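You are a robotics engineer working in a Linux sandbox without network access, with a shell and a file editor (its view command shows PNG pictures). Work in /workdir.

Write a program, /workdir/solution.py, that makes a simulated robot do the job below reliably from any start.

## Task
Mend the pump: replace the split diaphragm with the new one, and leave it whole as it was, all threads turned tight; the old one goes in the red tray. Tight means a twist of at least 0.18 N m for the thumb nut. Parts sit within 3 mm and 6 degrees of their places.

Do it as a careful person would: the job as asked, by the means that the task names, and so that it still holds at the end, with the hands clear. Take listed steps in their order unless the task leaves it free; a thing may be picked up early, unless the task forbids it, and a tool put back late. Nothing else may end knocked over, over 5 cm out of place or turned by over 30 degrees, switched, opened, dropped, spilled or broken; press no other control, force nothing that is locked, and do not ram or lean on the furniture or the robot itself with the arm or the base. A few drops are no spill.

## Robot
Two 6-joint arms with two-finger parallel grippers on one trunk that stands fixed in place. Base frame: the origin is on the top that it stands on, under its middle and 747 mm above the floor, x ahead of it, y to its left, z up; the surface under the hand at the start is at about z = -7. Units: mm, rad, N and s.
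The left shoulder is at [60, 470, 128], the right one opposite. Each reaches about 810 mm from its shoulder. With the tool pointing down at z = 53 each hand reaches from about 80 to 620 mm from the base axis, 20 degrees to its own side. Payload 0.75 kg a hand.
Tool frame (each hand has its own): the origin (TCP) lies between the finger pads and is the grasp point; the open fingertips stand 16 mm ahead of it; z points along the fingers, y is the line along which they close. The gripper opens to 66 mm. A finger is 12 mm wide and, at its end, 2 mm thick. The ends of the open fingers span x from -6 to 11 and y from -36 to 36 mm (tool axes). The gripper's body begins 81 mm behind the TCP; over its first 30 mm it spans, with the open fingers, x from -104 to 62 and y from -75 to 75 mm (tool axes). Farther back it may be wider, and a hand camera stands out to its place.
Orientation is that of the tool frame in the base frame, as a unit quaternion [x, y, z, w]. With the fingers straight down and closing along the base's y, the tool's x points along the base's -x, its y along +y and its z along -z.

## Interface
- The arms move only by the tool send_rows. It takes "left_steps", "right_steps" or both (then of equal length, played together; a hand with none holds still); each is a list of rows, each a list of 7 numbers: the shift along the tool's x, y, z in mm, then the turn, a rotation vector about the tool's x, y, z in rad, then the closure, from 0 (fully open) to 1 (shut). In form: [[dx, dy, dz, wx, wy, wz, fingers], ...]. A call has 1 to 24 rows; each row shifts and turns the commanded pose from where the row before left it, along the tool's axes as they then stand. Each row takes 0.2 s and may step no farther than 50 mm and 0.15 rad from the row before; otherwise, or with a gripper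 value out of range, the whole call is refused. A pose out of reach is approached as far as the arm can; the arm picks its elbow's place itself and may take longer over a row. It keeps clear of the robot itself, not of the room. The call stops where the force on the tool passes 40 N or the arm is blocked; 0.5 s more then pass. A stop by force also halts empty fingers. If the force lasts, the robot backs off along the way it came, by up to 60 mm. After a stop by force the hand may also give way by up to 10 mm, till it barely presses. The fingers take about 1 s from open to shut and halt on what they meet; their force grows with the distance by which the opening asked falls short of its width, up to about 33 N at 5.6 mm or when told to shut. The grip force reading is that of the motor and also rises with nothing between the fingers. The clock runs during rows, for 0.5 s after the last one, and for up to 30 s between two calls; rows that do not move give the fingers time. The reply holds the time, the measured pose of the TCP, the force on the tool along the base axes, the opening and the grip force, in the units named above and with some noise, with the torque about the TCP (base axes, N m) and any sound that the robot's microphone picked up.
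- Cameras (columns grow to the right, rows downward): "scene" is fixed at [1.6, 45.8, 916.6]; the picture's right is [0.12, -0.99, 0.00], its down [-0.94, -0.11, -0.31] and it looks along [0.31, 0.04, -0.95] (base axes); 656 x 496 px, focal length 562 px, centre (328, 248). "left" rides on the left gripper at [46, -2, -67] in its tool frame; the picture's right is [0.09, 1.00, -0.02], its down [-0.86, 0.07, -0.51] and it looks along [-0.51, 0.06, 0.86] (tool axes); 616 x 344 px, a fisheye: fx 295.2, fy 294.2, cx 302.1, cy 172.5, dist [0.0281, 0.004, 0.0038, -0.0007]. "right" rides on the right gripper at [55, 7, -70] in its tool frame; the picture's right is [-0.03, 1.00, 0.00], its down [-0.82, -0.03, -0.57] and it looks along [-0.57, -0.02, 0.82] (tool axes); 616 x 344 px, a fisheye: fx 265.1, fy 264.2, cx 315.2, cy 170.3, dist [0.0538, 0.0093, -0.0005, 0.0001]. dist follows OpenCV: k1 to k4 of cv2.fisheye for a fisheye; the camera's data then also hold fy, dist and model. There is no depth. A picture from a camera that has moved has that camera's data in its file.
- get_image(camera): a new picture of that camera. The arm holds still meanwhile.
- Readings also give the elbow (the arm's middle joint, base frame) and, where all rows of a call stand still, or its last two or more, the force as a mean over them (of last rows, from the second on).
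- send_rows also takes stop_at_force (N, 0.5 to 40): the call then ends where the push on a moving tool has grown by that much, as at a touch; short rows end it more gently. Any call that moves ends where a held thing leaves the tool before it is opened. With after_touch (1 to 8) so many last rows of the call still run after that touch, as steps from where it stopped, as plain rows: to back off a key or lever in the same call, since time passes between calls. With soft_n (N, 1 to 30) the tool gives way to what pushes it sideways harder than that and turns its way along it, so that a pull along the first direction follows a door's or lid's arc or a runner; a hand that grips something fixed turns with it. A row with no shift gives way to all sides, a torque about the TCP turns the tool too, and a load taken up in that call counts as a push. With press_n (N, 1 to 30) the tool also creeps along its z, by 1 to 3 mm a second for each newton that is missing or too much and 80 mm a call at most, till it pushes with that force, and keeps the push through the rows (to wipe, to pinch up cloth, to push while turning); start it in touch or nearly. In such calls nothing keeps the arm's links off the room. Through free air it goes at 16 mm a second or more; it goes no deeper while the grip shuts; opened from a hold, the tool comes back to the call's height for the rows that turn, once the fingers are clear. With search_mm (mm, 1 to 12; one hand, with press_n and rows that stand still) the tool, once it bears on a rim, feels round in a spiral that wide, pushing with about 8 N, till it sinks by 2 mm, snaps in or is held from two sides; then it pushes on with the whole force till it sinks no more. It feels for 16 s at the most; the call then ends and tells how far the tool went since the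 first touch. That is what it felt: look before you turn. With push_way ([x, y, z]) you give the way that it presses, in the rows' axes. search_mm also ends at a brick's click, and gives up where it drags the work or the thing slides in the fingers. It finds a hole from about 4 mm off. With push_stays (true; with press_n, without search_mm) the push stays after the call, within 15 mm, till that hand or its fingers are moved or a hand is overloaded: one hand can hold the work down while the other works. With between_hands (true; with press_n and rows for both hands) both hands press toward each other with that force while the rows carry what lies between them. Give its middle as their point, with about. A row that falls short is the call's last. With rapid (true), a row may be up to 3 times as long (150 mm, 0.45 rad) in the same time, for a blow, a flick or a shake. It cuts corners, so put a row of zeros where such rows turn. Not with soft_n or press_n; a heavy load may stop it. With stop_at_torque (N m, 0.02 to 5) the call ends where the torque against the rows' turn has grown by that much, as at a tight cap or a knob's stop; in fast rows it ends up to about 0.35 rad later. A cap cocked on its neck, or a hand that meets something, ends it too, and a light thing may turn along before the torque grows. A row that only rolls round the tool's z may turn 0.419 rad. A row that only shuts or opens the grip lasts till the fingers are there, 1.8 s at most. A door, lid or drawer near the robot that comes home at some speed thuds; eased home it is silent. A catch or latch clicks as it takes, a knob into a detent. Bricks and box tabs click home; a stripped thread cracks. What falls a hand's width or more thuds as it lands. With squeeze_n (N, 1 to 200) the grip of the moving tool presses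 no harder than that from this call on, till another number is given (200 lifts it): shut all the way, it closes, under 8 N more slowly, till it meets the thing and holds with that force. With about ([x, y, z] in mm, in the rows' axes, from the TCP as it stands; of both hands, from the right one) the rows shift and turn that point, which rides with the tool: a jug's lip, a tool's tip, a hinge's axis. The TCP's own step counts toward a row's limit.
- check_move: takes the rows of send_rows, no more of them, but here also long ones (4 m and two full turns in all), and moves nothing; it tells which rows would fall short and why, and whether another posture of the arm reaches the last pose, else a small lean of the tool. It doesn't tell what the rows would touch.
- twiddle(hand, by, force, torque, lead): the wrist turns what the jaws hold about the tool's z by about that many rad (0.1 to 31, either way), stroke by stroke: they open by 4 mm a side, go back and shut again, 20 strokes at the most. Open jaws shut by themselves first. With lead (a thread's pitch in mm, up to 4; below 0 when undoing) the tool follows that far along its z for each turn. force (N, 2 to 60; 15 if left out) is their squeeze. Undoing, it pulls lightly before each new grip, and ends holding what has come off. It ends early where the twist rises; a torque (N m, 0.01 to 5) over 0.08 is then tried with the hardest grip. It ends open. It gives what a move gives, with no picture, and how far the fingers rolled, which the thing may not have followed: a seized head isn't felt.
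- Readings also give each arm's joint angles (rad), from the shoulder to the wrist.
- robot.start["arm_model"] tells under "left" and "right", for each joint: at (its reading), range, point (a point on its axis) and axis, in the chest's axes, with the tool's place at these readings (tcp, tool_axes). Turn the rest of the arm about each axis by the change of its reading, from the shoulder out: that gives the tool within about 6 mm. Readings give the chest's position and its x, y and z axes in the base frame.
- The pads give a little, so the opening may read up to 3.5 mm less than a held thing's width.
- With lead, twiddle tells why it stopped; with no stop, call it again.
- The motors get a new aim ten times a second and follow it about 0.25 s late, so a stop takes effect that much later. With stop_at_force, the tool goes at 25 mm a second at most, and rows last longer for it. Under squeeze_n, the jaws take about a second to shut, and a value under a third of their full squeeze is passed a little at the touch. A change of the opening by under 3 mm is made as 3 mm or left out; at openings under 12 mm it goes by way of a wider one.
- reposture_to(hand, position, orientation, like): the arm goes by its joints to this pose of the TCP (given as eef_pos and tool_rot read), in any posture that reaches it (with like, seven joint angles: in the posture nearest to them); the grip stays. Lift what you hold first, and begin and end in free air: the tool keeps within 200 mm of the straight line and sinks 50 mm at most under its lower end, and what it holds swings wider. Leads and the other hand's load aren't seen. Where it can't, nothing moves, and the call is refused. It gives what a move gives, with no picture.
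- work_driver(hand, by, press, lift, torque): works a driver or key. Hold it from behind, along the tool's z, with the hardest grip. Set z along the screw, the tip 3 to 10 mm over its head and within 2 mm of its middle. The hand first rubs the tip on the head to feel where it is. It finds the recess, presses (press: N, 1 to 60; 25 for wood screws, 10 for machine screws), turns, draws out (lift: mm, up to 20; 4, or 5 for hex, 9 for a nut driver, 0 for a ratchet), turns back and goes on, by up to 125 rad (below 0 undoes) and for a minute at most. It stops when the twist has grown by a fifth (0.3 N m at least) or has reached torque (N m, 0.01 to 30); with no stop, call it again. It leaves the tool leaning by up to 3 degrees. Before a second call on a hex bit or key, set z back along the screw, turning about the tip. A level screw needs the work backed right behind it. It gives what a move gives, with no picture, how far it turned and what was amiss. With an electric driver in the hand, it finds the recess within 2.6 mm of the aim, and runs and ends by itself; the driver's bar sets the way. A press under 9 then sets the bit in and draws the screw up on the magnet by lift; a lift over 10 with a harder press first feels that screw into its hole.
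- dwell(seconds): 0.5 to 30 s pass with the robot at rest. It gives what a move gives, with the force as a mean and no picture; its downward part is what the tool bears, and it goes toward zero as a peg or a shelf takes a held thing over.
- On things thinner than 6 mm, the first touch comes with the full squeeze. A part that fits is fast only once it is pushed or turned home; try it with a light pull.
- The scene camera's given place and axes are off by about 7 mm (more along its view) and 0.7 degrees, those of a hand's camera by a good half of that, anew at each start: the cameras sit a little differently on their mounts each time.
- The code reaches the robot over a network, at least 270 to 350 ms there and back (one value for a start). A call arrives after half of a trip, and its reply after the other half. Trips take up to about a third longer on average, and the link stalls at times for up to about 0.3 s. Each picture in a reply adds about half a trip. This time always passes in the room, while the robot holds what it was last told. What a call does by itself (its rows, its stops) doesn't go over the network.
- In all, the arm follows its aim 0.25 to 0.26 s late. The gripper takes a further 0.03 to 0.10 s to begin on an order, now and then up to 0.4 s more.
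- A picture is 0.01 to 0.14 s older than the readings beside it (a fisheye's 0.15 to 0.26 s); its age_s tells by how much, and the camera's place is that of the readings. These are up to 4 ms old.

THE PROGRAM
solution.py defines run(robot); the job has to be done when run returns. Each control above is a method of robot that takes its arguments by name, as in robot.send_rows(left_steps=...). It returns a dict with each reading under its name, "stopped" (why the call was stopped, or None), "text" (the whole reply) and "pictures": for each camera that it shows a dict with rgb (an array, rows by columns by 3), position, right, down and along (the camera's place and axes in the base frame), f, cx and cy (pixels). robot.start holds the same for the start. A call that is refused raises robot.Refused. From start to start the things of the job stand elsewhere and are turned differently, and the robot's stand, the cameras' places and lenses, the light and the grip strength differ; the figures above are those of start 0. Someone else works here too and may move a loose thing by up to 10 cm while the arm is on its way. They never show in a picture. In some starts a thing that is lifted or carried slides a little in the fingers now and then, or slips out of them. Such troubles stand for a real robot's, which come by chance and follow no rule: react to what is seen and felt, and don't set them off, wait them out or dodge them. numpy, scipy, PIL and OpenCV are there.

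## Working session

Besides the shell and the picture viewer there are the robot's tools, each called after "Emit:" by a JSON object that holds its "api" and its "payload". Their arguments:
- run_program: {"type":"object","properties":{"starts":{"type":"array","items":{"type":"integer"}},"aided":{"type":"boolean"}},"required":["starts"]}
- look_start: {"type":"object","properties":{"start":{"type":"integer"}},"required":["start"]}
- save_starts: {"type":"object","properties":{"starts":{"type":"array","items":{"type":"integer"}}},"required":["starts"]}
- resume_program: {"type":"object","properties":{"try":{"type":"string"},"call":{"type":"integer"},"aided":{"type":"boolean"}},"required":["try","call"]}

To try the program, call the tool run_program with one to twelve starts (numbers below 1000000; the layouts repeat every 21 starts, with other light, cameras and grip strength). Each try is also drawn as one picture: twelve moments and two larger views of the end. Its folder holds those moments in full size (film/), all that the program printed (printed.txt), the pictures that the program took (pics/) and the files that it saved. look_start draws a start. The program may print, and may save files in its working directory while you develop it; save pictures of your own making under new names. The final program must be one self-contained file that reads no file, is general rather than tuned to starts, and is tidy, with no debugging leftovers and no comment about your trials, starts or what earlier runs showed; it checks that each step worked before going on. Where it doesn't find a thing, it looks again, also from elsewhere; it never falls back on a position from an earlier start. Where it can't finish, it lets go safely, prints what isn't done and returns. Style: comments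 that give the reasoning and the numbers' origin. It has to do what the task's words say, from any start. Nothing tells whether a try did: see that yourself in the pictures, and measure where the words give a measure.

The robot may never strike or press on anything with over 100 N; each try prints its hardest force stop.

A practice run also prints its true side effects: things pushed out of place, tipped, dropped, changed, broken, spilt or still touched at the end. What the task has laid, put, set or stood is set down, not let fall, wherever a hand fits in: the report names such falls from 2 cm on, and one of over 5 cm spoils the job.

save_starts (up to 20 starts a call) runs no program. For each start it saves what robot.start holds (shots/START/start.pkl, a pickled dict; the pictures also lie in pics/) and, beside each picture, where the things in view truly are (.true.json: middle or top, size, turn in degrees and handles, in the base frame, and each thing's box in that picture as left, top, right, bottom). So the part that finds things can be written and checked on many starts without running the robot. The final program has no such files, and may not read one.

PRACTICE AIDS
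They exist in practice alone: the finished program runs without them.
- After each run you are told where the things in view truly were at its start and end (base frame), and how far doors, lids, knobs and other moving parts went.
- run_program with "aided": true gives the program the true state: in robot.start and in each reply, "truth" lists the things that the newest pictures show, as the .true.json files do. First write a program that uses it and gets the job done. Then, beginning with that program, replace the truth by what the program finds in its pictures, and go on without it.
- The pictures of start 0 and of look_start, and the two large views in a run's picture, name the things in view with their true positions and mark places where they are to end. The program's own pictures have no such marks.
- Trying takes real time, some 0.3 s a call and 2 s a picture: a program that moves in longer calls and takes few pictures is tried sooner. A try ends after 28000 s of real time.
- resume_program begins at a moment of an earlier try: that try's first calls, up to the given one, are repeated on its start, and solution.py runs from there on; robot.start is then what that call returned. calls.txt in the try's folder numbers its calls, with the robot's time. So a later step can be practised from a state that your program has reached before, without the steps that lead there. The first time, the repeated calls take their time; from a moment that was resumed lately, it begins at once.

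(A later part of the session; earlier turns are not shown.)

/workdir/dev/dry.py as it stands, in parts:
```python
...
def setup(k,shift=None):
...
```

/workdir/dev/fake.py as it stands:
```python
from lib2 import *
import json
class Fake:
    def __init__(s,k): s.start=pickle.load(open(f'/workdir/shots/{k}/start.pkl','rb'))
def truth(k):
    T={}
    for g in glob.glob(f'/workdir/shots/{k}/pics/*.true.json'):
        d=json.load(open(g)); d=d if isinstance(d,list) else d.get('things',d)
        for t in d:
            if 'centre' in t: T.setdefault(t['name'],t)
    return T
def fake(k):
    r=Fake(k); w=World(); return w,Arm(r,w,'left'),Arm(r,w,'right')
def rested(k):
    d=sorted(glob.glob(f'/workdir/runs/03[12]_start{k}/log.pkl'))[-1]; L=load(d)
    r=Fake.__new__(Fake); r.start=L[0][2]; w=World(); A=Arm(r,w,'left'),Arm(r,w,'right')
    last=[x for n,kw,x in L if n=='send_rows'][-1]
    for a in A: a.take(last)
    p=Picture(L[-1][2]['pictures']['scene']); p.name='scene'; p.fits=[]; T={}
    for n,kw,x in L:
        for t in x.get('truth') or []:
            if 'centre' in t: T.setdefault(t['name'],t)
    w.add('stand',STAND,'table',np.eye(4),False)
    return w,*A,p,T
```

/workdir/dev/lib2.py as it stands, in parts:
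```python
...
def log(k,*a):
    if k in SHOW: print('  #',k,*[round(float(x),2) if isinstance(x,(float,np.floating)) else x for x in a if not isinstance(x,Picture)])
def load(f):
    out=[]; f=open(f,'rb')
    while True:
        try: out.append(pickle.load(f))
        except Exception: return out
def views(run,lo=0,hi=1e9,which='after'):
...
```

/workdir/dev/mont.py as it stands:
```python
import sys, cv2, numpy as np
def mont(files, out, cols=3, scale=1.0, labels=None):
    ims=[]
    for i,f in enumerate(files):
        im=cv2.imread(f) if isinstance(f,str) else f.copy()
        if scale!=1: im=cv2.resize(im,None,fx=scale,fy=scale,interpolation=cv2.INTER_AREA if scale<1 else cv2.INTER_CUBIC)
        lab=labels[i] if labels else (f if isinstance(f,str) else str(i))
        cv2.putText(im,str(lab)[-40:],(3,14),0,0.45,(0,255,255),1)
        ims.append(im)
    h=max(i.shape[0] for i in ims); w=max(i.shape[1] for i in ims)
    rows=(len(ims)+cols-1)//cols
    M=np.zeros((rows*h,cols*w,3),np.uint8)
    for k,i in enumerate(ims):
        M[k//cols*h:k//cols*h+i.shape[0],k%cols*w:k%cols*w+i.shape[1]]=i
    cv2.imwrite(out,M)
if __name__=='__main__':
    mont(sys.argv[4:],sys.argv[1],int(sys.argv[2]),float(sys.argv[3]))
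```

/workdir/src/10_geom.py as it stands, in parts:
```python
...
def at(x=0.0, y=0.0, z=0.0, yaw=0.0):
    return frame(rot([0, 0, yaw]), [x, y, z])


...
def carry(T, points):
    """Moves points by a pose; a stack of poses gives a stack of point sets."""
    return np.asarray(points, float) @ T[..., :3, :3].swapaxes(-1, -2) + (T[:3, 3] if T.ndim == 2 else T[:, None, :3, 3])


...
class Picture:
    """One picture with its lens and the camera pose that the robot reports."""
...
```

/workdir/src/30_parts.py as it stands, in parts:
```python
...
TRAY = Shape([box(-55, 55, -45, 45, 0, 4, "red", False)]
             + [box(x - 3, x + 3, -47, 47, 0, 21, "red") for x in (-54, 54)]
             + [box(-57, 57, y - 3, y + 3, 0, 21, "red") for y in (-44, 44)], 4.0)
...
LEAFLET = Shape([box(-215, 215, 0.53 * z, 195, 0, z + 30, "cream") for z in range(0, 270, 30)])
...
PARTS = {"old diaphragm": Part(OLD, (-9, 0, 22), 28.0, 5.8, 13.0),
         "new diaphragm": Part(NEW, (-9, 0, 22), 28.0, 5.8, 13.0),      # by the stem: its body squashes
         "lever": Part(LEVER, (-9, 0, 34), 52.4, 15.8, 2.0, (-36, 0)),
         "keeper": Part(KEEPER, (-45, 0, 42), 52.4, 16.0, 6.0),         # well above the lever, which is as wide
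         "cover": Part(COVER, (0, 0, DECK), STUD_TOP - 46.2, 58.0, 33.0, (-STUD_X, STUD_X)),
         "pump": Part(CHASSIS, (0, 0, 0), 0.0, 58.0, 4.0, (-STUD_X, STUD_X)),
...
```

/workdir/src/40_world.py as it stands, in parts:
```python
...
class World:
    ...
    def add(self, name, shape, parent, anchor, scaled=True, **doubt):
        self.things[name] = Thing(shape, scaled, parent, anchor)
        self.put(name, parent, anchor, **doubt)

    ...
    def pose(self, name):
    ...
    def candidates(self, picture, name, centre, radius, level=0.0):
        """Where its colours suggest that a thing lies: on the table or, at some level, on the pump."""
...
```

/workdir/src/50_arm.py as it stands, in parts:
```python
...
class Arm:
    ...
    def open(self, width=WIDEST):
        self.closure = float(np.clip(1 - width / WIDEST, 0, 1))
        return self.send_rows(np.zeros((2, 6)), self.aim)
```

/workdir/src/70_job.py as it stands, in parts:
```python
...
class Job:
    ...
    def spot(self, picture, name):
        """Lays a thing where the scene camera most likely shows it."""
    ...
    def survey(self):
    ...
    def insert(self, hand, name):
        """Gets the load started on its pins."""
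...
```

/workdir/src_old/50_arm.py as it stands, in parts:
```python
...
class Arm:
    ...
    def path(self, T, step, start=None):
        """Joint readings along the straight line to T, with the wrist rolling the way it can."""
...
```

```bash
cd /workdir && ls runs/050_start31/pics | grep scene | head; python3 dev/mont.py view/a.jpg 2 1.1 $(ls runs/050_start31/pics/*scene.png | sed -n 2p) $(ls runs/050_start22/pics/*scene.png | sed -n 2p); cat dev/lib2.py | head -80; grep -l leaflet dev/*.py; for d in runs/04[2-7]* runs/050*; do echo $d $(grep -m5 "^4 # search" $d/out.txt | cut -d' ' -f4-); done
```

```text
000_scene.json
000_scene.png
005_scene.json
005_scene.png
016_scene.json
016_scene.png
029_scene.json
029_scene.png
039_scene.json
039_scene.png
import sys,glob; sys.path.insert(0,'/workdir/dev')
from mont import mont
for f in sorted(glob.glob('/workdir/src/*.py'))+['/workdir/dev/hooks.py']: exec(compile(open(f).read(),f,'exec'))
np.set_printoptions(precision=2,suppress=True,linewidth=200)
SHOW=set()
def log(k,*a):
    if k in SHOW: print('  #',k,*[round(float(x),2) if isinstance(x,(float,np.floating)) else x for x in a if not isinstance(x,Picture)])
def load(f):
    out=[]; f=open(f,'rb')
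    while True:
        try: out.append(pickle.load(f))
        except Exception: return out
def views(run,lo=0,hi=1e9,which='after'):
    d=glob.glob(f'/workdir/runs/{run}*')[0] if not os.path.exists(f'/workdir/runs/{run}') else f'/workdir/runs/{run}'; out={}; p=None
    L=load(d+'/log.pkl'); files=iter(sorted((f for f in glob.glob(d+'/pics/*.png') if not os.path.basename(f).startswith('000_')),key=lambda f:int(os.path.basename(f).split('_')[0]))[-sum(x[0]=='get_image' for x in L):])
    for n,kw,r in L:
        if n=='get_image':
            c=kw['camera']; p=None; file=next(files); assert file.endswith(c+'.png')
            if lo<=r['n']<=hi:
                r['pictures'][c]['rgb']=cv2.imread(file)[...,::-1]
                p=out[r['n']]=Picture(r,c); p.truth=r.get('truth'); p.n=r['n']; p.fits=[]
        elif n=='note' and p is not None:
            for k in ('before','after'):
                if k in kw: setattr(p,k,kw[k])
    for p in out.values():
        p.w=world_from(getattr(p,which,p.before))
        p.joints={k:a.q for k,a in p.w.arms.items()}
    return out
def draw(p,w=None,names=None):
    w=w or p.w; p.fits=[]; N=list(w.things); sc=[w.in_view(p,n) for n in N]
    for n in names or [n for n in N if n not in('stand','leaflet')]:
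        try: e=visible_edges(p,sc,N.index(n),w.hidden_by_arms(p)); p.fits.append(dict(e,sup=np.ones(len(e['uv']))))
        except Exception: pass
    return overlay(p)
def ck(run,i):
    n,i,d,v=pickle.load(open(f'/workdir/runs/{run}/ck_{i}.pkl','rb')); job=Job.__new__(Job); vars(job).update(v); job.world=world_from(d); job.hands=list(job.world.arms.values()); return job
def things(w):
    for n in w.things: T=w.pose(n); print(' ',n,w.things[n].parent,T[:3,3].round(1),np.degrees(heading(T)).round())
dev/an17.py
dev/an18.py
dev/an19.py
dev/an22.py
dev/dry.py
dev/e1.py
dev/ev.py
dev/lay.py
dev/lib2.py
runs/042_start22
runs/042_start3 0.64 [424. -86.] -106.0 0.7 [272. 74.] -166.0 0.63 [424. -86.] -106.0 0.82 [ 288. -136.] -6.0 0.8 [300. 230.] -90.0
runs/042_start4 0.71 [426. 218.] -82.0 0.63 [330. 84.] -82.0 0.71 [426. 218.] -82.0 0.89 [382. -90.] -66.0 0.66 [356. 334.] -90.0
runs/042_start5 0.45 [466. -44.] -70.0 0.58 [338. 92.] -90.0 0.44 [466. -44.] -70.0 0.82 [308. -94.] -38.0 0.73 [244. 258.] -90.0
runs/042_start7 0.69 [394. -22.] -98.0 0.66 [278. 62.] -102.0 0.69 [394. -22.] -98.0 0.82 [ 298. -104.] -86.0 0.79 [318. 240.] -90.0
runs/042_start8
runs/043_start4 0.71 [426. 218.] -82.0 0.63 [330. 84.] -82.0 0.71 [426. 218.] -82.0 0.89 [382. -90.] -66.0 0.66 [356. 334.] -90.0
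runs/043_start8
runs/044_start3 0.64 [424. -86.] -106.0 0.7 [272. 74.] -166.0 0.63 [424. -86.] -106.0 0.82 [ 288. -136.] -6.0 0.8 [300. 230.] -90.0
runs/044_start4 0.71 [426. 218.] -82.0 0.63 [330. 84.] -82.0 0.71 [426. 218.] -82.0 0.89 [382. -90.] -66.0 0.66 [356. 334.] -90.0
runs/044_start7 0.69 [394. -22.] -98.0 0.66 [278. 62.] -102.0 0.69 [394. -22.] -98.0 0.82 [ 298. -104.] -86.0 0.79 [318. 240.] -90.0
runs/045_start22
runs/045_start3 0.64 [424. -86.] -106.0 0.7 [272. 74.] -166.0 0.63 [424. -86.] -106.0 0.82 [ 288. -136.] -6.0 0.8 [300. 230.] -90.0
runs/045_start4 0.71 [426. 218.] -82.0 0.63 [330. 84.] -82.0 0.71 [426. 218.] -82.0 0.89 [382. -90.] -66.0 0.66 [356. 334.] -90.0
runs/045_start5 0.45 [466. -44.] -70.0 0.58 [338. 92.] -90.0 0.44 [466. -44.] -70.0 0.82 [308. -94.] -38.0 0.73 [244. 258.] -90.0
runs/045_start8
runs/045_start9 0.67 [380. 126.] -78.0 0.72 [158. 74.] -78.0 0.66 [380. 126.] -78.0 0.75 [ 260. -108.] -146.0 0.77 [194. 268.] -90.0
runs/046_start2
runs/047_start10 0.69 [496. 90.] -98.0 0.74 [232. 118.] -94.0 0.69 [496. 90.] -98.0 0.89 [ 296. -116.] -118.0 0.79 [358. 320.] -90.0
runs/047_start12
runs/047_start22
runs/050_start21
runs/050_start22
runs/050_start23 0.63 [412. 22.] -82.0 0.74 [240. 52.] -82.0 0.63 [412. 22.] -82.0 0.83 [318. -98.] -82.0 0.61 [358. 336.] -90.0
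runs/050_start31 0.39 [494. 120.] -98.0 0.65 [222. 130.] -94.0 0.41 [124. 234.] -82.0 0.7 [ 290. -100.] -118.0 0.44 [524. -32.] -90.0
runs/050_start33
runs/050_start9 0.67 [380. 126.] -78.0 0.72 [158. 74.] -78.0 0.66 [380. 126.] -78.0 0.75 [ 260. -108.] -146.0 0.77 [194. 268.] -90.0
```

View /workdir/view/a.jpg

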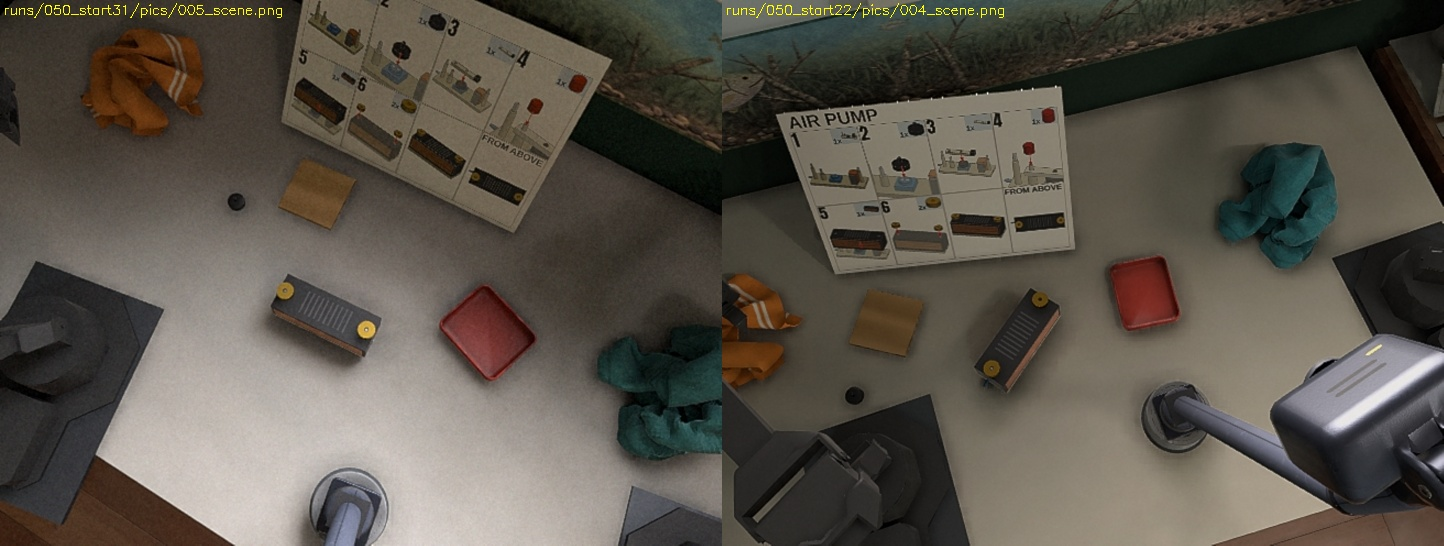

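```bash
cd /workdir && cat dev/an22.py; cat dev/e1.py | head -40; ls shots | tr '\n' ' '; sed -n 1,110p src/10_geom.py | grep -nA28 "^class Picture"; grep -n "PAINT =" -A8 src/20_shape.py; grep -n "OPPONENT\|^DARK" src/*.py | head
```

```text
from dry import *
job=setup(17); job.survey(); w=job.world
for n in ('tray','leaflet','new diaphragm'): w.lay(n,at(-900),1)
w.x[w.where['size']]=0.94
for pos in eval(sys.argv[1]):
  for yaw in (-160,-125,-90,-55,-20):
    w.lay('pump',at(*pos,0,np.radians(yaw)),1); m=w.remember(); out=[]; t=time.time()
    lib2.log=lambda k,*a: out.append(f"{a[1][0]}{a[3]:.0f}"+(f"({a[7]:.0f})" if 'nut' not in a[0] else '')) if k=='team' and a[3]>0 else 0
    for n in ('near nut','far nut','keeper','old diaphragm'):
        for o in {'keeper':('near nut','far nut','cover'),'old diaphragm':('keeper','lever')}.get(n,()): w.things.pop(o)
        out.append('| '+n[:4])
        try: job.team(n)
        except Failed: pass
    w.recall(m); print(pos,yaw,*out,'%.0fs'%(time.time()-t),flush=True)
def view(arm,target,yaw,dist,lean=0,roll=0):
    R=pointing(yaw,lean)@rot([roll,0,0]); M=arm.mount
    d=R@unit(np.array([-0.3,0,0.95]))
    return frame(R,target-d*dist-R@M[:3,3])
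def ck(name):
    flush_pic(); pickle.dump((LOG.n,world_state(WORLD)),open(f'ck_{name}.pkl','wb')); print('ck',name,LOG.n)
def tr(*only):
    for t in LOG.truth:
        if 'tilt' in t and 'leaflet' not in t['name'] and (any(o in t['name'] for o in only) if only else t['name'] not in ('red tray','spares board','air pump leaflet')): say('   T',t['name'],t['centre'],t['size'],'yaw',t['yaw'],'tilt',t['tilt'],t['foot_top_z'])
def resume(robot,path):
    global WORLD
    n,d=pickle.load(open('/workdir/runs/'+path,'rb')); robot=Logger(robot,n); w=WORLD=world_from(d,robot)
    for a in w.arms.values(): a.pressing=getattr(a,'pressing',False)
    return w,w.arms['left'],w.arms['right']
def look(arm,*names):
    p=arm.look()
    for n in names: arm.world.see(p,n)
    return p
def begin(robot):
    global WORLD
    robot=Logger(robot); w=WORLD=World(); L=Arm(robot,w,'left'); R=Arm(robot,w,'right')
    T={t['name']:t for t in robot.start['truth']}; c=T['pump cover']; yaw=np.radians(c['yaw'])
    w.reset('size',[0.02],c['size'][0]/160)
    w.add('pump',CHASSIS,'table',at(*c['centre'][:2],0,yaw),shift=1,turn=.01)
    w.add('cover',COVER,'pump',at(z=DECK))
    for n,x in (('nut a',-68),('nut b',68)): w.add(n,NUT,'pump',at(x,0,62),lift=1,shift=.1)
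    R.move(frame(pointing(0),[280,-420,260]))
    L.move(frame(pointing(-.5),[200,240,120]))
    for g in (66,30): L.open(g); w.see_fingers(L.look())
    L.open()
    mid=carry(w.pose('pump'),[0,0,50])
    for dy,dist,lean,roll in ((1.5,200,0,0),(1.3,150,.35,0),(0.6,160,-.2,.3),(0,180,.3,0),(-.7,160,0,-.3),(-1.5,150,.3,0),(0,170,0,0)):
        L.move(view(L,mid,yaw+dy,dist,lean,roll)); look(L,'cover','nut a','nut b')
    ck('cal'); return w,L,R
def put_down(w,L,n,goal,width):
    G=lambda dz:at(z=dz)@goal@inv(inv(L.pose)@w.pose(n))
    L.move(G(max(20,w.pose(n)[2,3]-goal[2,3])),G(12)); look(L,n); L.move(G(1),step=4); L.move(G(-1),learn=False); look(L,n); tr()
    L.open(width); w.hand_to(n,'table',shift=1,lift=1,turn=.02); L.move(at(z=110)@L.pose); look(L,n); tr()
def pick(w,L,n,yaw,up,width):
    G=lambda dz:frame(pointing(yaw),carry(w.pose(n),[0,0,up])+[0,0,dz])@at(-2.5,0,-TIP)
0 1 10 105 109 11 12 126 13 14 15 16 17 18 19 2 21 22 24 25 26 28 3 30 33 34 37 38 4 42 46 5 6 63 67 7 8 84 88 9 60:class Picture:
61-    """One picture with its lens and the camera pose that the robot reports."""
62-
63-    def __init__(self, reply, name):
64-        data, self.name = reply["pictures"][name], name
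65-        self.rgb = np.asarray(data["rgb"], np.float32)
66-        axes = np.array([data["right"], data["down"], data["along"]], float).T
67-        self.read = frame(Rotation.from_matrix(axes).as_matrix(), data["position"])
68-        self.focal = np.array([data["f"], data.get("fy", data["f"])])
69-        self.centre = np.array([data["cx"], data["cy"]]) - 0.5   # pixel middles are at .5
70-        self.dist = np.array(data["dist"]) if data.get("model") == "fisheye" else None
71-        self.size = np.array(self.rgb.shape[1::-1])
72-        self.joints, self._slopes = {}, {}
73-
74-    def _stretch(self, angle):
75-        a, k = angle * angle, self.dist
76-        return 1 + a * (k[0] + a * (k[1] + a * (k[2] + a * k[3])))
77-
78-    def project(self, X):
79-        if self.dist is None:
80-            return X[..., :2] / np.maximum(X[..., 2:], 1.0) * self.focal + self.centre
81-        r = np.hypot(X[..., 0], X[..., 1]) + 1e-9
82-        angle = np.minimum(np.arctan2(r, X[..., 2]), 1.6)
83-        return X[..., :2] * (angle * self._stretch(angle) / r)[..., None] * self.focal + self.centre
84-
85-    def rays(self, uv):
86-        m = (np.asarray(uv, float) - self.centre) / self.focal
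87-        r = np.linalg.norm(m, axis=-1, keepdims=True) + 1e-9
88-        angle = np.arctan(r)
5:PAINT = {"table": (165, 160, 148), "cover": (62, 60, 58), "vent": (105, 103, 100),
6-         "wood": (150, 105, 62), "brass": (170, 128, 42), "hole": (35, 32, 28),
7-         "cream": (150, 143, 125), "white": (195, 192, 178), "worn": (108, 104, 98), "blue": (48, 85, 125), "red": (150, 45, 42),
8-         "rubber": (32, 31, 31), "steel": (135, 135, 135), "copper": (150, 80, 42),
9-         "iron": (72, 70, 70), "black": (12, 12, 12)}
10-COLOURS = np.array(list(PAINT.values()), float)
11-# Brightness and two colour differences; the latter count more as shadows leave them alone.
12-OPPONENT = np.array([[1 / 3, 1 / 3, 1 / 3], [1.2, -1.2, 0], [0.6, 0.6, -1.2]], np.float32)
13-
src/20_shape.py:3:DARK = 18.0       # added to grey levels before ratios are taken, so that grain in black stays small
src/20_shape.py:12:OPPONENT = np.array([[1 / 3, 1 / 3, 1 / 3], [1.2, -1.2, 0], [0.6, 0.6, -1.2]], np.float32)
src/20_shape.py:128:        return np.log(COLOURS[paint] * np.where(face, 0.75, 1.0)[:, None] + DARK) @ OPPONENT.T
src/20_shape.py:145:    step = (slope / sample(mean, uv)) @ OPPONENT.T
src/45_search.py:16:    return np.log((rgb + DARK) / (np.array(PAINT["table"]) + DARK)) @ OPPONENT.T
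```

Emit:
{"api": "save_starts", "payload": {"starts": [200,201,202,203,204,205,206,207,208,210,211,212,213,214,215,216,217,218,219,220]}}

```text
shots/200: start.pkl, 
shots/201: start.pkl, pics/000_scene.true.json, pics/000_right.true.json, pics/000_left.true.json
shots/202: start.pkl, pics/000_scene.true.json, pics/000_right.true.json, pics/000_left.true.json
shots/203: start.pkl, pics/000_scene.true.json, pics/000_right.true.json, pics/000_left.true.json
shots/204: start.pkl, 
shots/205: start.pkl, pics/000_scene.true.json, pics/000_right.true.json, pics/000_left.true.json
shots/206: start.pkl, pics/000_scene.true.json, pics/000_right.true.json, pics/000_left.true.json
shots/207: start.pkl, 
shots/208: start.pkl, pics/000_scene.true.json, pics/000_right.true.json, pics/000_left.true.json
shots/210: start.pkl, pics/000_scene.true.json, pics/000_right.true.json, pics/000_left.true.json
shots/211: start.pkl, pics/000_scene.true.json, pics/000_right.true.json, pics/000_left.true.json
shots/212: start.pkl, 
shots/213: start.pkl, pics/000_scene.true.json, pics/000_right.true.json, pics/000_left.true.json
shots/214: start.pkl, pics/000_scene.true.json, pics/000_right.true.json, pics/000_left.true.json
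shots/215: start.pkl, pics/000_scene.true.json, pics/000_right.true.json, pics/000_left.true.json
shots/216: start.pkl, 
shots/217: start.pkl, pics/000_scene.true.json, pics/000_right.true.json, pics/000_left.true.json
shots/218: start.pkl, pics/000_scene.true.json, pics/000_right.true.json, pics/000_left.true.json
shots/219: start.pkl, pics/000_scene.true.json, pics/000_right.true.json, pics/000_left.true.json
shots/220: start.pkl, 
```

```bash
cd /workdir && grep -l "shots" dev/*.py; cat dev/an18.py; echo ------; cat dev/an19.py; echo -----; cat dev/dry.py | head -60; python3 dev/mont.py view/a.jpg 5 0.45 shots/2[012][0-9]/pics/000_scene.png
```

```text
dev/an4.py
dev/fake.py
dev/lay.py
dev/t1.py
dev/t2.py
from fake import *
ims=[]
for k in range(20):
    w,L,R,p,T=rested(k); t0=time.time()
    o=[]
    closed=[box(-80,80,-29,29,12,61,'cover')]+[disc(x,0,12.4,61,74,'brass') for x in (-68,68)]
    for n,key,marks,H in (('leaflet','air pump leaflet',MARKS['leaflet'],np.arange(-126,-53,3)),('pump','pump cover',closed,np.arange(-180,0,4)),('tray','red tray',MARKS['tray'],np.arange(0,180,10)),('new','new diaphragm',MARKS['new diaphragm'],[0])):
        if n in('leaflet','pump'): P=Plan(w,p)
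        c=list(P.search(marks,np.radians(H),(300,100),900))
        if n=='leaflet' and c: w.add(n,LEAFLET,'table',c[0][1],False)
        e=(carry(c[0][1],[0,96*(n=='leaflet'),0])[:2]-T[key]['centre'][:2]).round() if key in T and c else '?'
        o.append(f"{n} {[round(float(a),2) for a,_ in c[:3]]} {e} {wrap(np.degrees(heading(c[0][1]))-T[key]['yaw'],180) if key in T and c and n!='new' else 0:.0f}")
        if c: o[-1]+=''; ims.append(None) if 0 else 0; p.__dict__.setdefault('pts',[]).append(c[0][1][:2,3])
    print(k,*o,'%.1fs'%(time.time()-t0),sep=' | ',flush=True)
    im=P.flat(p.rgb)[...,::-1].astype(np.uint8); im[~P.bare()]//=np.array([1,2,1],np.uint8); im=np.ascontiguousarray(im[::-1,::-1])
    for a in p.pts: cv2.circle(im,(int((660-a[1])/2),int((620-a[0])/2)),4,(0,255,0),-1)
    ims.append(im)
mont(ims,'/workdir/view/a.jpg',4,.9)
------
from fake import *
ims=[]
for k in (4,8,12,9,16,14):
    w,L,R,p,T=rested(k); t=T['air pump leaflet']; print(t)
    c=np.array(t['centre']); P=at(*c,np.radians(t['yaw']))@frame(rot([np.radians(62),0,0]),[0,0,0])
    u,v=np.meshgrid(np.arange(-230,230,.6),np.arange(170,-170,-.6))
    X=carry(inv(w.camera(p))@P,np.dstack([u,v,0*u]))
    ims.append(grid2(sample(p.rgb,p.project(X))[...,::-1].copy(),1/.6,-230,170,1) if k==4 else sample(p.rgb,p.project(X))[...,::-1].astype(np.uint8).copy())
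mont(ims[:4],'/workdir/view/a.jpg',2,1)
-----
# kinematic dry run: perfect arm, perfect vision
from lib2 import *
import lib2
class R:
    class Refused(Exception): pass
def setup(k,shift=None):
    d=sorted(glob.glob(f'/workdir/runs/03[12]_start{k}'))[-1]; L=load(d+'/log.pkl'); r=R(); r.start=L[0][2]
    for x in (r.start,L[-1][2]):
        for p in x['pictures'].values(): p['rgb']=cv2.imdecode(p['rgb'],1)
    job=Job(r); job.look_inside=lambda:0
    def ov():
        p=Picture(L[-1][2],'scene'); p.joints={k:np.array(L[-1][2][k+'_joint angles'] if k+'_joint angles' in L[-1][2] else L[-2][2][k+'_joint angles'])[JOINTS] for k in ('left','right')}; return p
    job.overview=ov
    T={t['name']:t for x in L for t in x[2].get('truth') or [] if 'centre' in t}
    if 'pump cover' in T: job.world.x[job.world.where['size']]=T['pump cover']['size'][0]/160
    return job
STAT={'rows':0,'pics':0}
def setq(a,q): a.q=a.aim=np.array(q); a.read=a.chain(a.q)[0]
def play(a,path,learn=0): STAT['rows']+=len(path)+6; setq(a,path[-1])
def look(a):
    STAT['pics']+=1
def opn(a,width=WIDEST):
    a.closure=1-width/WIDEST; a.width=width
def pinch(a,name): a.closure=1; a.width=PARTS[name].across*a.world.size
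def roll(a,angle,speed=0,**o):
    setq(a,a.q+angle*a.rolling); a.twist=.4*(speed==.05); STAT['n']=STAT.get('n',0)+abs(angle)*bool(o); st=STAT['n']>35
    assert abs(a.q[5])<a.limits[5,1],'roll limit'
    if st: STAT['n']=0
    return {'stopped':st}
def press(a,f): a.pressing=f>0; a.heard+='snap'*(f>17)
for n,f in dict(play=play,look=look,open=opn,pinch=pinch,roll=roll,press=press,touch_down=lambda a,m:True).items(): setattr(Hand,n,f)
World.see=lambda *a:1.0; World.see_fingers=lambda *a:True; World.recognise=lambda *a,**k:True
_Plan=lib2.Plan
class NoPlan:
    def cluttered(s): return np.zeros(GROUND.shape[:2],bool),np.ones(GROUND.shape[:2],bool)
lib2.Plan=lambda w,p,*a: NoPlan() if p is None else _Plan(w,p,*a)
_find=Job.find
Job.find=lambda s,n,**k:_find(s,n,**k) if n in('pump','tray','cover') else s.world.lost.discard(n)
def go(k,seed=0):
    job=setup(k); t=time.time(); out=[]; STAT.update(rows=0,pics=0)
    def lg(kind,*a):
        if kind=='team' and sys._getframe(2).f_code.co_name=='hold_for': out.append(f"{a[0][:1]}:{a[1][0]}{a[3]:.0f}"+(f"/{a[4]:.1f}" if a[4] else f"@{a[7][0]:.0f}")+f"^{a[6]}"[:4].replace('0.',''))
        if kind=='move pump': out.append(f'MOVE{a[0].round()}{a[1]:.0f}')
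    lib2.log=lg
    for i,(title,step) in enumerate(job.steps()):
        try: step()
        except Failed as e:
            import traceback; out.append(f"FAIL {title}: {e} "+'<'.join(f.name for f in traceback.extract_tb(e.__traceback__)[:0:-1])); break
        if i==0:
            if seed:
                g=np.random.default_rng(seed*100+k); w=job.world; P=w.pose('pump')
                while 1:
                    a=g.uniform(0,6.3); w.lay('pump',at(*g.uniform(40,100)*np.array([np.cos(a),np.sin(a)]))@P@at(yaw=g.uniform(-.5,.5)),1)
                    if w.distance(carry(w.pose('pump'),[[x,0,10] for x in range(-60,61,20)]),['tray','leaflet','stand','new diaphragm']).min()>45: break
            P=job.world.pose('pump'); out.append(f"{P[:2,3].round()} {np.degrees(heading(P)):.0f}")
    print(k,*out,STAT['rows']//5,STAT['pics'],'%.0fs'%(time.time()-t),flush=True); return job
if __name__=='__main__':
    for k in eval(sys.argv[1]): go(k,int(sys.argv[2]) if len(sys.argv)>2 else 0)
```

View /workdir/view/a.jpg

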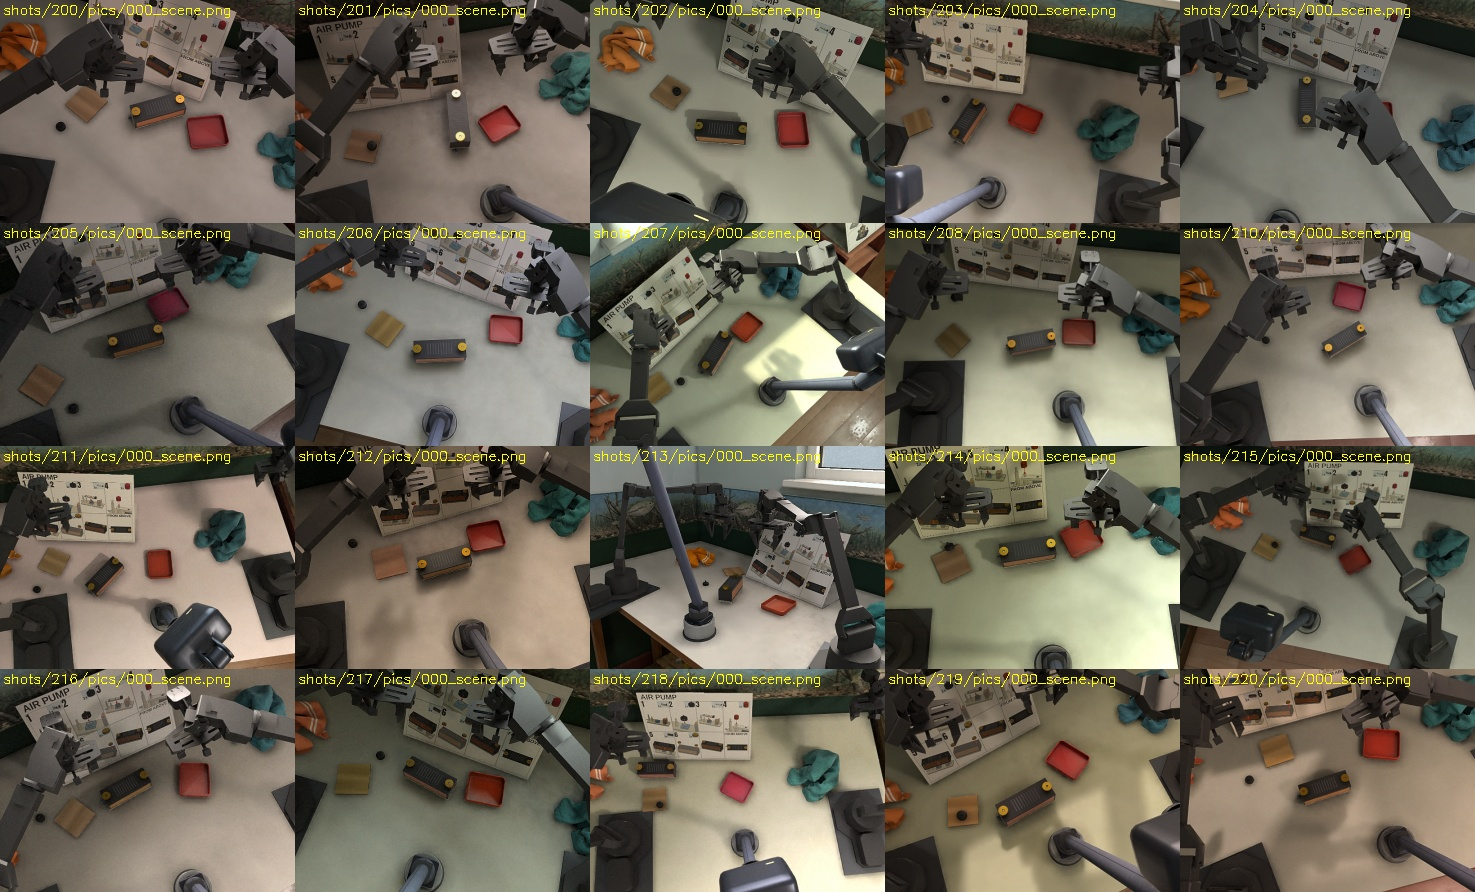

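```bash
cd /workdir && cat dev/ed.py; cat > dev/surv.py <<'E'
# first search on saved starts and on the rested scene pictures of runs
from lib2 import *
import lib2
from multiprocessing import Pool
class R:
    class Refused(Exception): pass
TRUE={}
for f in glob.glob('/workdir/shots/*/pics/000_*.true.json'):
    k=int(f.split('/')[3])%21; j=json.load(open(f)); j=j if isinstance(j,list) else j.get('things',j)
    for t in j:
        if 'centre' in t: TRUE.setdefault(k,{})[t['name']]=t
def cases():
    out={}
    for d in sorted(glob.glob('/workdir/runs/*')):
        if int(d.split('/')[-1][:3])>=42 and os.path.exists(d+'/ck_0.pkl'): out['r'+d.split('start')[1]]=d
    return out
for k,d in cases().items():
    for n,kw,r in load(d+'/log.pkl')[:40]:
        for t in r.get('truth') or []:
            if 'centre' in t: TRUE.setdefault(int(k[1:])%21,{}).setdefault(t['name'],t)
def get(key):
    if key[0]=='r':
        d=cases()[key]; p=next(iter(views(os.path.basename(d),0,6,'before').values())); job=Job.__new__(Job); job.world=p.w
    else:
        r=R(); r.start=pickle.load(open(f'/workdir/shots/{key[1:]}/start.pkl','rb')); job=Job(r); w=job.world; p=Picture(r.start,'scene'); p.joints={k:a.q for k,a in w.arms.items()}
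        unknown=at(-900,yaw=-np.pi/2); w.add("leaflet", LEAFLET, "table", unknown, scaled=False); w.add("tray", TRAY, "table", unknown, scaled=False)
        for name, part in PARTS.items():
            loose = name in ("pump", "new diaphragm"); w.add(name, part.shape, "table" if loose else "pump", unknown if loose else at(*part.seat))
    return job,p
def one(key):
    job,p=get(key); w=job.world; T=TRUE.get(int(key[1:])%21,{}); o=[key]; bad=0; sc={}
    for n,tn in (('leaflet',0),('pump','pump cover'),('leaflet','air pump leaflet'),('tray','red tray'),('new diaphragm','new diaphragm')):
        S=[]; lib2.log=lambda k,*a:S.append(a[0]) if k=='search' else 0
        c=list(w.candidates(p,n,(300,100),900)); S=S[:]; lib2.log=lambda *a:0; job.spot(p,n)
        if not tn: continue
        t=T.get(tn) or (T.get('scrap') if n=='tray' else None)
        e=[np.linalg.norm(carry(x,[0,96*(n=='leaflet'),0])[:2]-t['centre'][:2]) for x in c] if t else [0]*len(c)
        ok=bool(c) and e[0]<45; bad+=not ok; sc[n]=(ok,S[0] if ok else np.nan, max([s for s,x in zip(S,e) if x>45]+[0]))
        o.append(f"{n[:4]} "+' '.join(f"{s:.2f}{'*' if x<45 else ''}" for s,x in zip(S,e))+('' if t else '?'))
    return bad,' | '.join(o),sc
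if __name__=='__main__':
    keys=list(cases())*('r' in sys.argv[1])+['s'+k for k in os.listdir('/workdir/shots')]*('s' in sys.argv[1])
    res=Pool(os.cpu_count()).map(one,keys)
    for b,o,_ in res:
        if b or 'a' in sys.argv[1]: print(o)
    for n in res[0][2]: A=np.array([r[2][n] for r in res],float); print(n,'ok',A[:,0].sum(),'/',len(A),'true',np.nanpercentile(A[:,1],[5,50]),'false',np.percentile(A[:,2],[50,95]))
E
nproc; cd dev; OMP_NUM_THREADS=1 python3 surv.py ra
```

```text
import glob
def rep(old,new,count=1):
    hits=[(f,open(f).read()) for f in sorted(glob.glob('/workdir/src/*.py'))]
    n=sum(s.count(old) for f,s in hits); assert n==count,(n,old)
    for f,s in hits:
        if old in s: open(f,'w').write(s.replace(old,new))
def between(a,b,new):
    "replace from a up to (not including) b"
    hits=[(f,open(f).read()) for f in sorted(glob.glob('/workdir/src/*.py')) if a in open(f).read()]
    assert len(hits)==1 and hits[0][1].count(a)==1,(len(hits),a); f,s=hits[0]; i=s.index(a); j=s.index(b,i+1) if b else len(s)
    open(f,'w').write(s[:i]+new+s[j:])
2
r22 | pump 0.76* 0.46* 0.42* | leaf 0.63* 0.54* 0.47* | tray 0.95* 0.60* 0.59* | new  0.64* 0.37 0.34
r3 | pump 0.70* 0.44* 0.40* | leaf 0.63* 0.54* 0.46* | tray 0.82* 0.53* | new  0.80* 0.49 0.39
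r4 | pump 0.63* 0.45* 0.37* | leaf 0.71* 0.53* 0.50* | tray 0.89* 0.55* 0.51* | new  0.66* 0.41 0.37
r5 | pump 0.58* 0.40* 0.38* | leaf 0.44* 0.38 0.35 | tray 0.82* 0.51* 0.51* | new  0.73* 0.40 0.34
r7 | pump 0.66* 0.38 0.38* | leaf 0.69* 0.51 0.49* | tray 0.82* | new  0.79* 0.49 0.40
r8 | pump 0.56* 0.45 0.38 | leaf 0.62* 0.54* 0.46 | tray 0.86* 0.55* 0.54* | new  0.60* 0.42* 0.34
r9 | pump 0.72* 0.47* 0.43* | leaf 0.66* 0.53* 0.50* | tray 0.75* | new  0.77* 0.33 0.31
r10 | pump 0.74* 0.45* 0.44* | leaf 0.69* 0.50* 0.49*? | tray 0.89* 0.58* 0.54*? | new  0.79* 0.40 0.28
r12 | pump 0.61* 0.48* 0.47* | leaf 0.53* 0.50* 0.48* | tray 0.89* 0.58* 0.54* | new  0.75* 0.37 0.29
r21 | pump 0.64* 0.42* 0.39* | leaf 0.64* 0.52* 0.42* | tray 0.92* 0.55* 0.54* | new  0.78* 0.42 0.34
r23 | pump 0.74* 0.42* 0.37*? | leaf 0.63* 0.49* 0.48*? | tray 0.83*? | new  0.61* 0.37* 0.32*?
r31 | pump 0.65* 0.47* 0.37 | leaf 0.41* 0.37* 0.34*? | tray 0.70*? | new  0.44 0.43 0.38
r33 | pump 0.76* 0.51* 0.46* | leaf 0.58* 0.48* 0.43* | tray 0.95* 0.57* 0.55* | new  0.85* 0.46 0.39
pump ok 13.0 / 13 true [0.57 0.66] false [0.   0.41]
leaflet ok 13.0 / 13 true [0.43 0.63] false [0.   0.48]
tray ok 13.0 / 13 true [0.73 0.86] false [0. 0.]
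new diaphragm ok 12.0 / 13 true [0.61 0.76] false [0.4  0.49]
```

```bash
cd /workdir && grep -nA6 "^def sample" src/10_geom.py; cd dev; cat > /tmp/ref.py <<'E'
import sys; sys.path.insert(0,'/workdir/dev')
from dry import *
ref={}
for k in range(20):
    job=setup(k); job.calibrate=lambda h:0; job.find=lambda *a,**k:0; job.survey(); w=job.world
    ref[k]={tn:{'centre':carry(w.pose(n),[0,96*(n=='leaflet'),0])} for n,tn in (('pump','pump cover'),('leaflet','air pump leaflet'),('tray','red tray'),('new diaphragm','new diaphragm'))}
pickle.dump(ref,open('/workdir/dev/ref.pkl','wb'))
E
python3 /tmp/ref.py; sed -i "s/^def get(key):/for k,v in pickle.load(open('\/workdir\/dev\/ref.pkl','rb')).items():\n    for n,t in v.items(): TRUE.setdefault(k,{}).setdefault(n,t)\ndef get(key):/" surv.py; OMP_NUM_THREADS=1 python3 surv.py rs
```

```text
54:def sample(image, uv):
55-    """Bilinear lookup at an (n, m, 2) array of pixel places."""
56-    return cv2.remap(image, np.asarray(uv, np.float32), None, cv2.INTER_LINEAR,
57-                     borderMode=cv2.BORDER_REPLICATE)
58-
59-
60-class Picture:
r31 | pump 0.65* 0.47* 0.37 | leaf 0.41 0.37* 0.34 | tray 0.70* | new  0.44 0.43 0.38
s3 | pump 0.69* 0.42* 0.38* | leaf 0.37 0.35 0.34 | tray 0.63* | new  0.81* 0.58 0.56
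s212 | pump  | leaf 0.32 0.29 0.28 | tray  | new  0.35 0.34 0.34
s33 | pump 0.45* 0.40 0.36* | leaf 0.28 0.28 0.28 | tray 0.96* 0.57* 0.57* | new  0.82* 0.43 0.41
s5 | pump 0.59* 0.42* 0.38* | leaf 0.29 0.27 0.27 | tray 0.51* | new  0.77* 0.68 0.51
s17 | pump 0.72* 0.45* 0.43* | leaf 0.30 0.30 0.30 | tray  | new  0.68* 0.64 0.55
s202 | pump  | leaf 0.40 0.33 0.32 | tray 0.95* 0.59* 0.55 | new  0.42 0.41 0.41
s204 | pump 0.51* 0.36* 0.26 | leaf 0.37 0.33 0.29* | tray  | new  0.59 0.46 0.43
s26 | pump 0.44* 0.36* 0.34* | leaf 0.40 0.40 0.36 | tray  | new  0.64 0.63* 0.58
s207 | pump 0.67* 0.47 0.41* | leaf 0.45 0.43 0.34 | tray 0.85* 0.52 0.51* | new  0.80* 0.68 0.67
s46 | pump 0.74* 0.49* 0.48* | leaf 0.48 0.43 0.42 | tray  | new  0.65* 0.55 0.54
s63 | pump 0.55* 0.40* 0.33* | leaf 0.42 0.41* 0.38* | tray 0.75* | new  0.69* 0.68 0.66
s213 | pump 0.49* 0.40 0.33 | leaf 0.33* 0.29 0.29 | tray 0.64* 0.54* 0.52 | new  0.49 0.42 0.41
s21 | pump 0.33 0.33 0.33* | leaf 0.25 0.25 0.24 | tray  | new  0.51 0.46 0.44
s9 | pump 0.73* 0.49* 0.44* | leaf 0.41 0.38 0.35 | tray 0.84* 0.55* 0.53* | new  0.76* 0.57 0.29
s210 | pump 0.66* 0.45* 0.37 | leaf 0.35 0.32 0.32 | tray 0.69* | new  0.54 0.42 0.41
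s25 | pump 0.68* 0.39 0.35 | leaf 0.45 0.43* 0.39 | tray 0.79* 0.62* 0.53* | new  0.56 0.51 0.46
s13 | pump  | leaf 0.50 0.39 0.38 | tray 0.86* 0.62 0.61* | new  0.42 0.41 0.32
s6 | pump 0.51* 0.40* 0.38 | leaf 0.63* 0.53* 0.50* | tray 0.87* 0.59* 0.59* | new  0.54 0.39 0.38
s201 | pump  | leaf 0.31 0.29 0.27 | tray 0.87* 0.52* 0.52* | new  0.42 0.39 0.32
s205 | pump 0.74* 0.49* 0.36 | leaf 0.40 0.37 0.36 | tray 0.50* | new  0.82* 0.63 0.55
s109 | pump 0.68* 0.47* 0.38 | leaf 0.45* 0.37 0.35* | tray  | new  0.71* 0.54 0.45
s30 | pump 0.72* 0.46* 0.46* | leaf 0.38 0.36 0.36 | tray 0.75* | new  0.84* 0.52 0.44
s24 | pump 0.48* 0.35* 0.28 | leaf 0.33 0.32 0.31 | tray 0.54* | new  0.68* 0.62 0.58
s215 | pump 0.52* 0.34 0.33* | leaf 0.39 0.38 0.37 | tray 0.92* 0.56* 0.53 | new  0.78* 0.58 0.56
s67 | pump 0.49* 0.41* 0.39 | leaf 0.34* 0.34 0.33 | tray  | new  0.57* 0.53 0.46
s105 | pump 0.72* 0.66 0.39 | leaf 0.60* 0.46 0.42* | tray 0.86* 0.57 0.53* | new  0.89 0.57 0.35
s208 | pump  | leaf 0.38 0.30 0.28 | tray 0.54* | new  0.43 0.42 0.40
s7 | pump 0.58* 0.34* 0.34 | leaf 0.35 0.31 0.31 | tray  | new  0.76* 0.40 0.39
s0 | pump 0.60* 0.37* 0.36* | leaf 0.34 0.33 0.29 | tray 0.79* | new  0.78* 0.57 0.50
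s18 | pump 0.36* 0.26* 0.23* | leaf 0.38 0.30 0.29 | tray  | new  0.69* 0.51 0.50
s15 | pump 0.45* 0.39 0.35* | leaf 0.35 0.31 0.27 | tray  | new  0.59 0.57 0.54
s88 | pump 0.61* 0.41* 0.38* | leaf 0.45 0.39 0.36 | tray  | new  0.63 0.56 0.45*
s216 | pump 0.52* 0.33* 0.31* | leaf 0.35 0.34* 0.34 | tray  | new  0.69 0.68 0.55
s37 | pump 0.38 0.33 0.30 | leaf 0.32 0.30 0.29 | tray  | new  0.69* 0.46 0.42
s16 | pump 0.73* 0.49* 0.41* | leaf 0.32 0.31 0.28 | tray  | new  0.84* 0.65 0.49
s4 | pump 0.56* 0.42* 0.34* | leaf 0.43 0.41 0.33 | tray  | new  0.72 0.64* 0.50
s214 | pump 0.63* 0.41* 0.36 | leaf 0.25 0.24 0.24 | tray  | new  0.49 0.41 0.33
s38 | pump 0.75* 0.48* 0.41* | leaf 0.40 0.38 0.36* | tray  | new  0.69 0.50 0.49
s1 | pump  | leaf 0.41 0.33 0.29 | tray 0.72* | new  0.64 0.63 0.38
s28 | pump  | leaf 0.31 0.30 0.30 | tray  | new  0.49 0.41 0.41
s34 | pump  | leaf 0.38 0.32 0.29 | tray 0.82* 0.54* 0.52* | new  0.60 0.49 0.43
pump ok 63.0 / 73 true [0.45 0.64] false [0.   0.42]
leaflet ok 36.0 / 73 true [0.34 0.59] false [0.37 0.49]
tray ok 54.0 / 73 true [0.54 0.83] false [0.   0.52]
new diaphragm ok 50.0 / 73 true [0.59 0.74] false [0.49 0.68]
```

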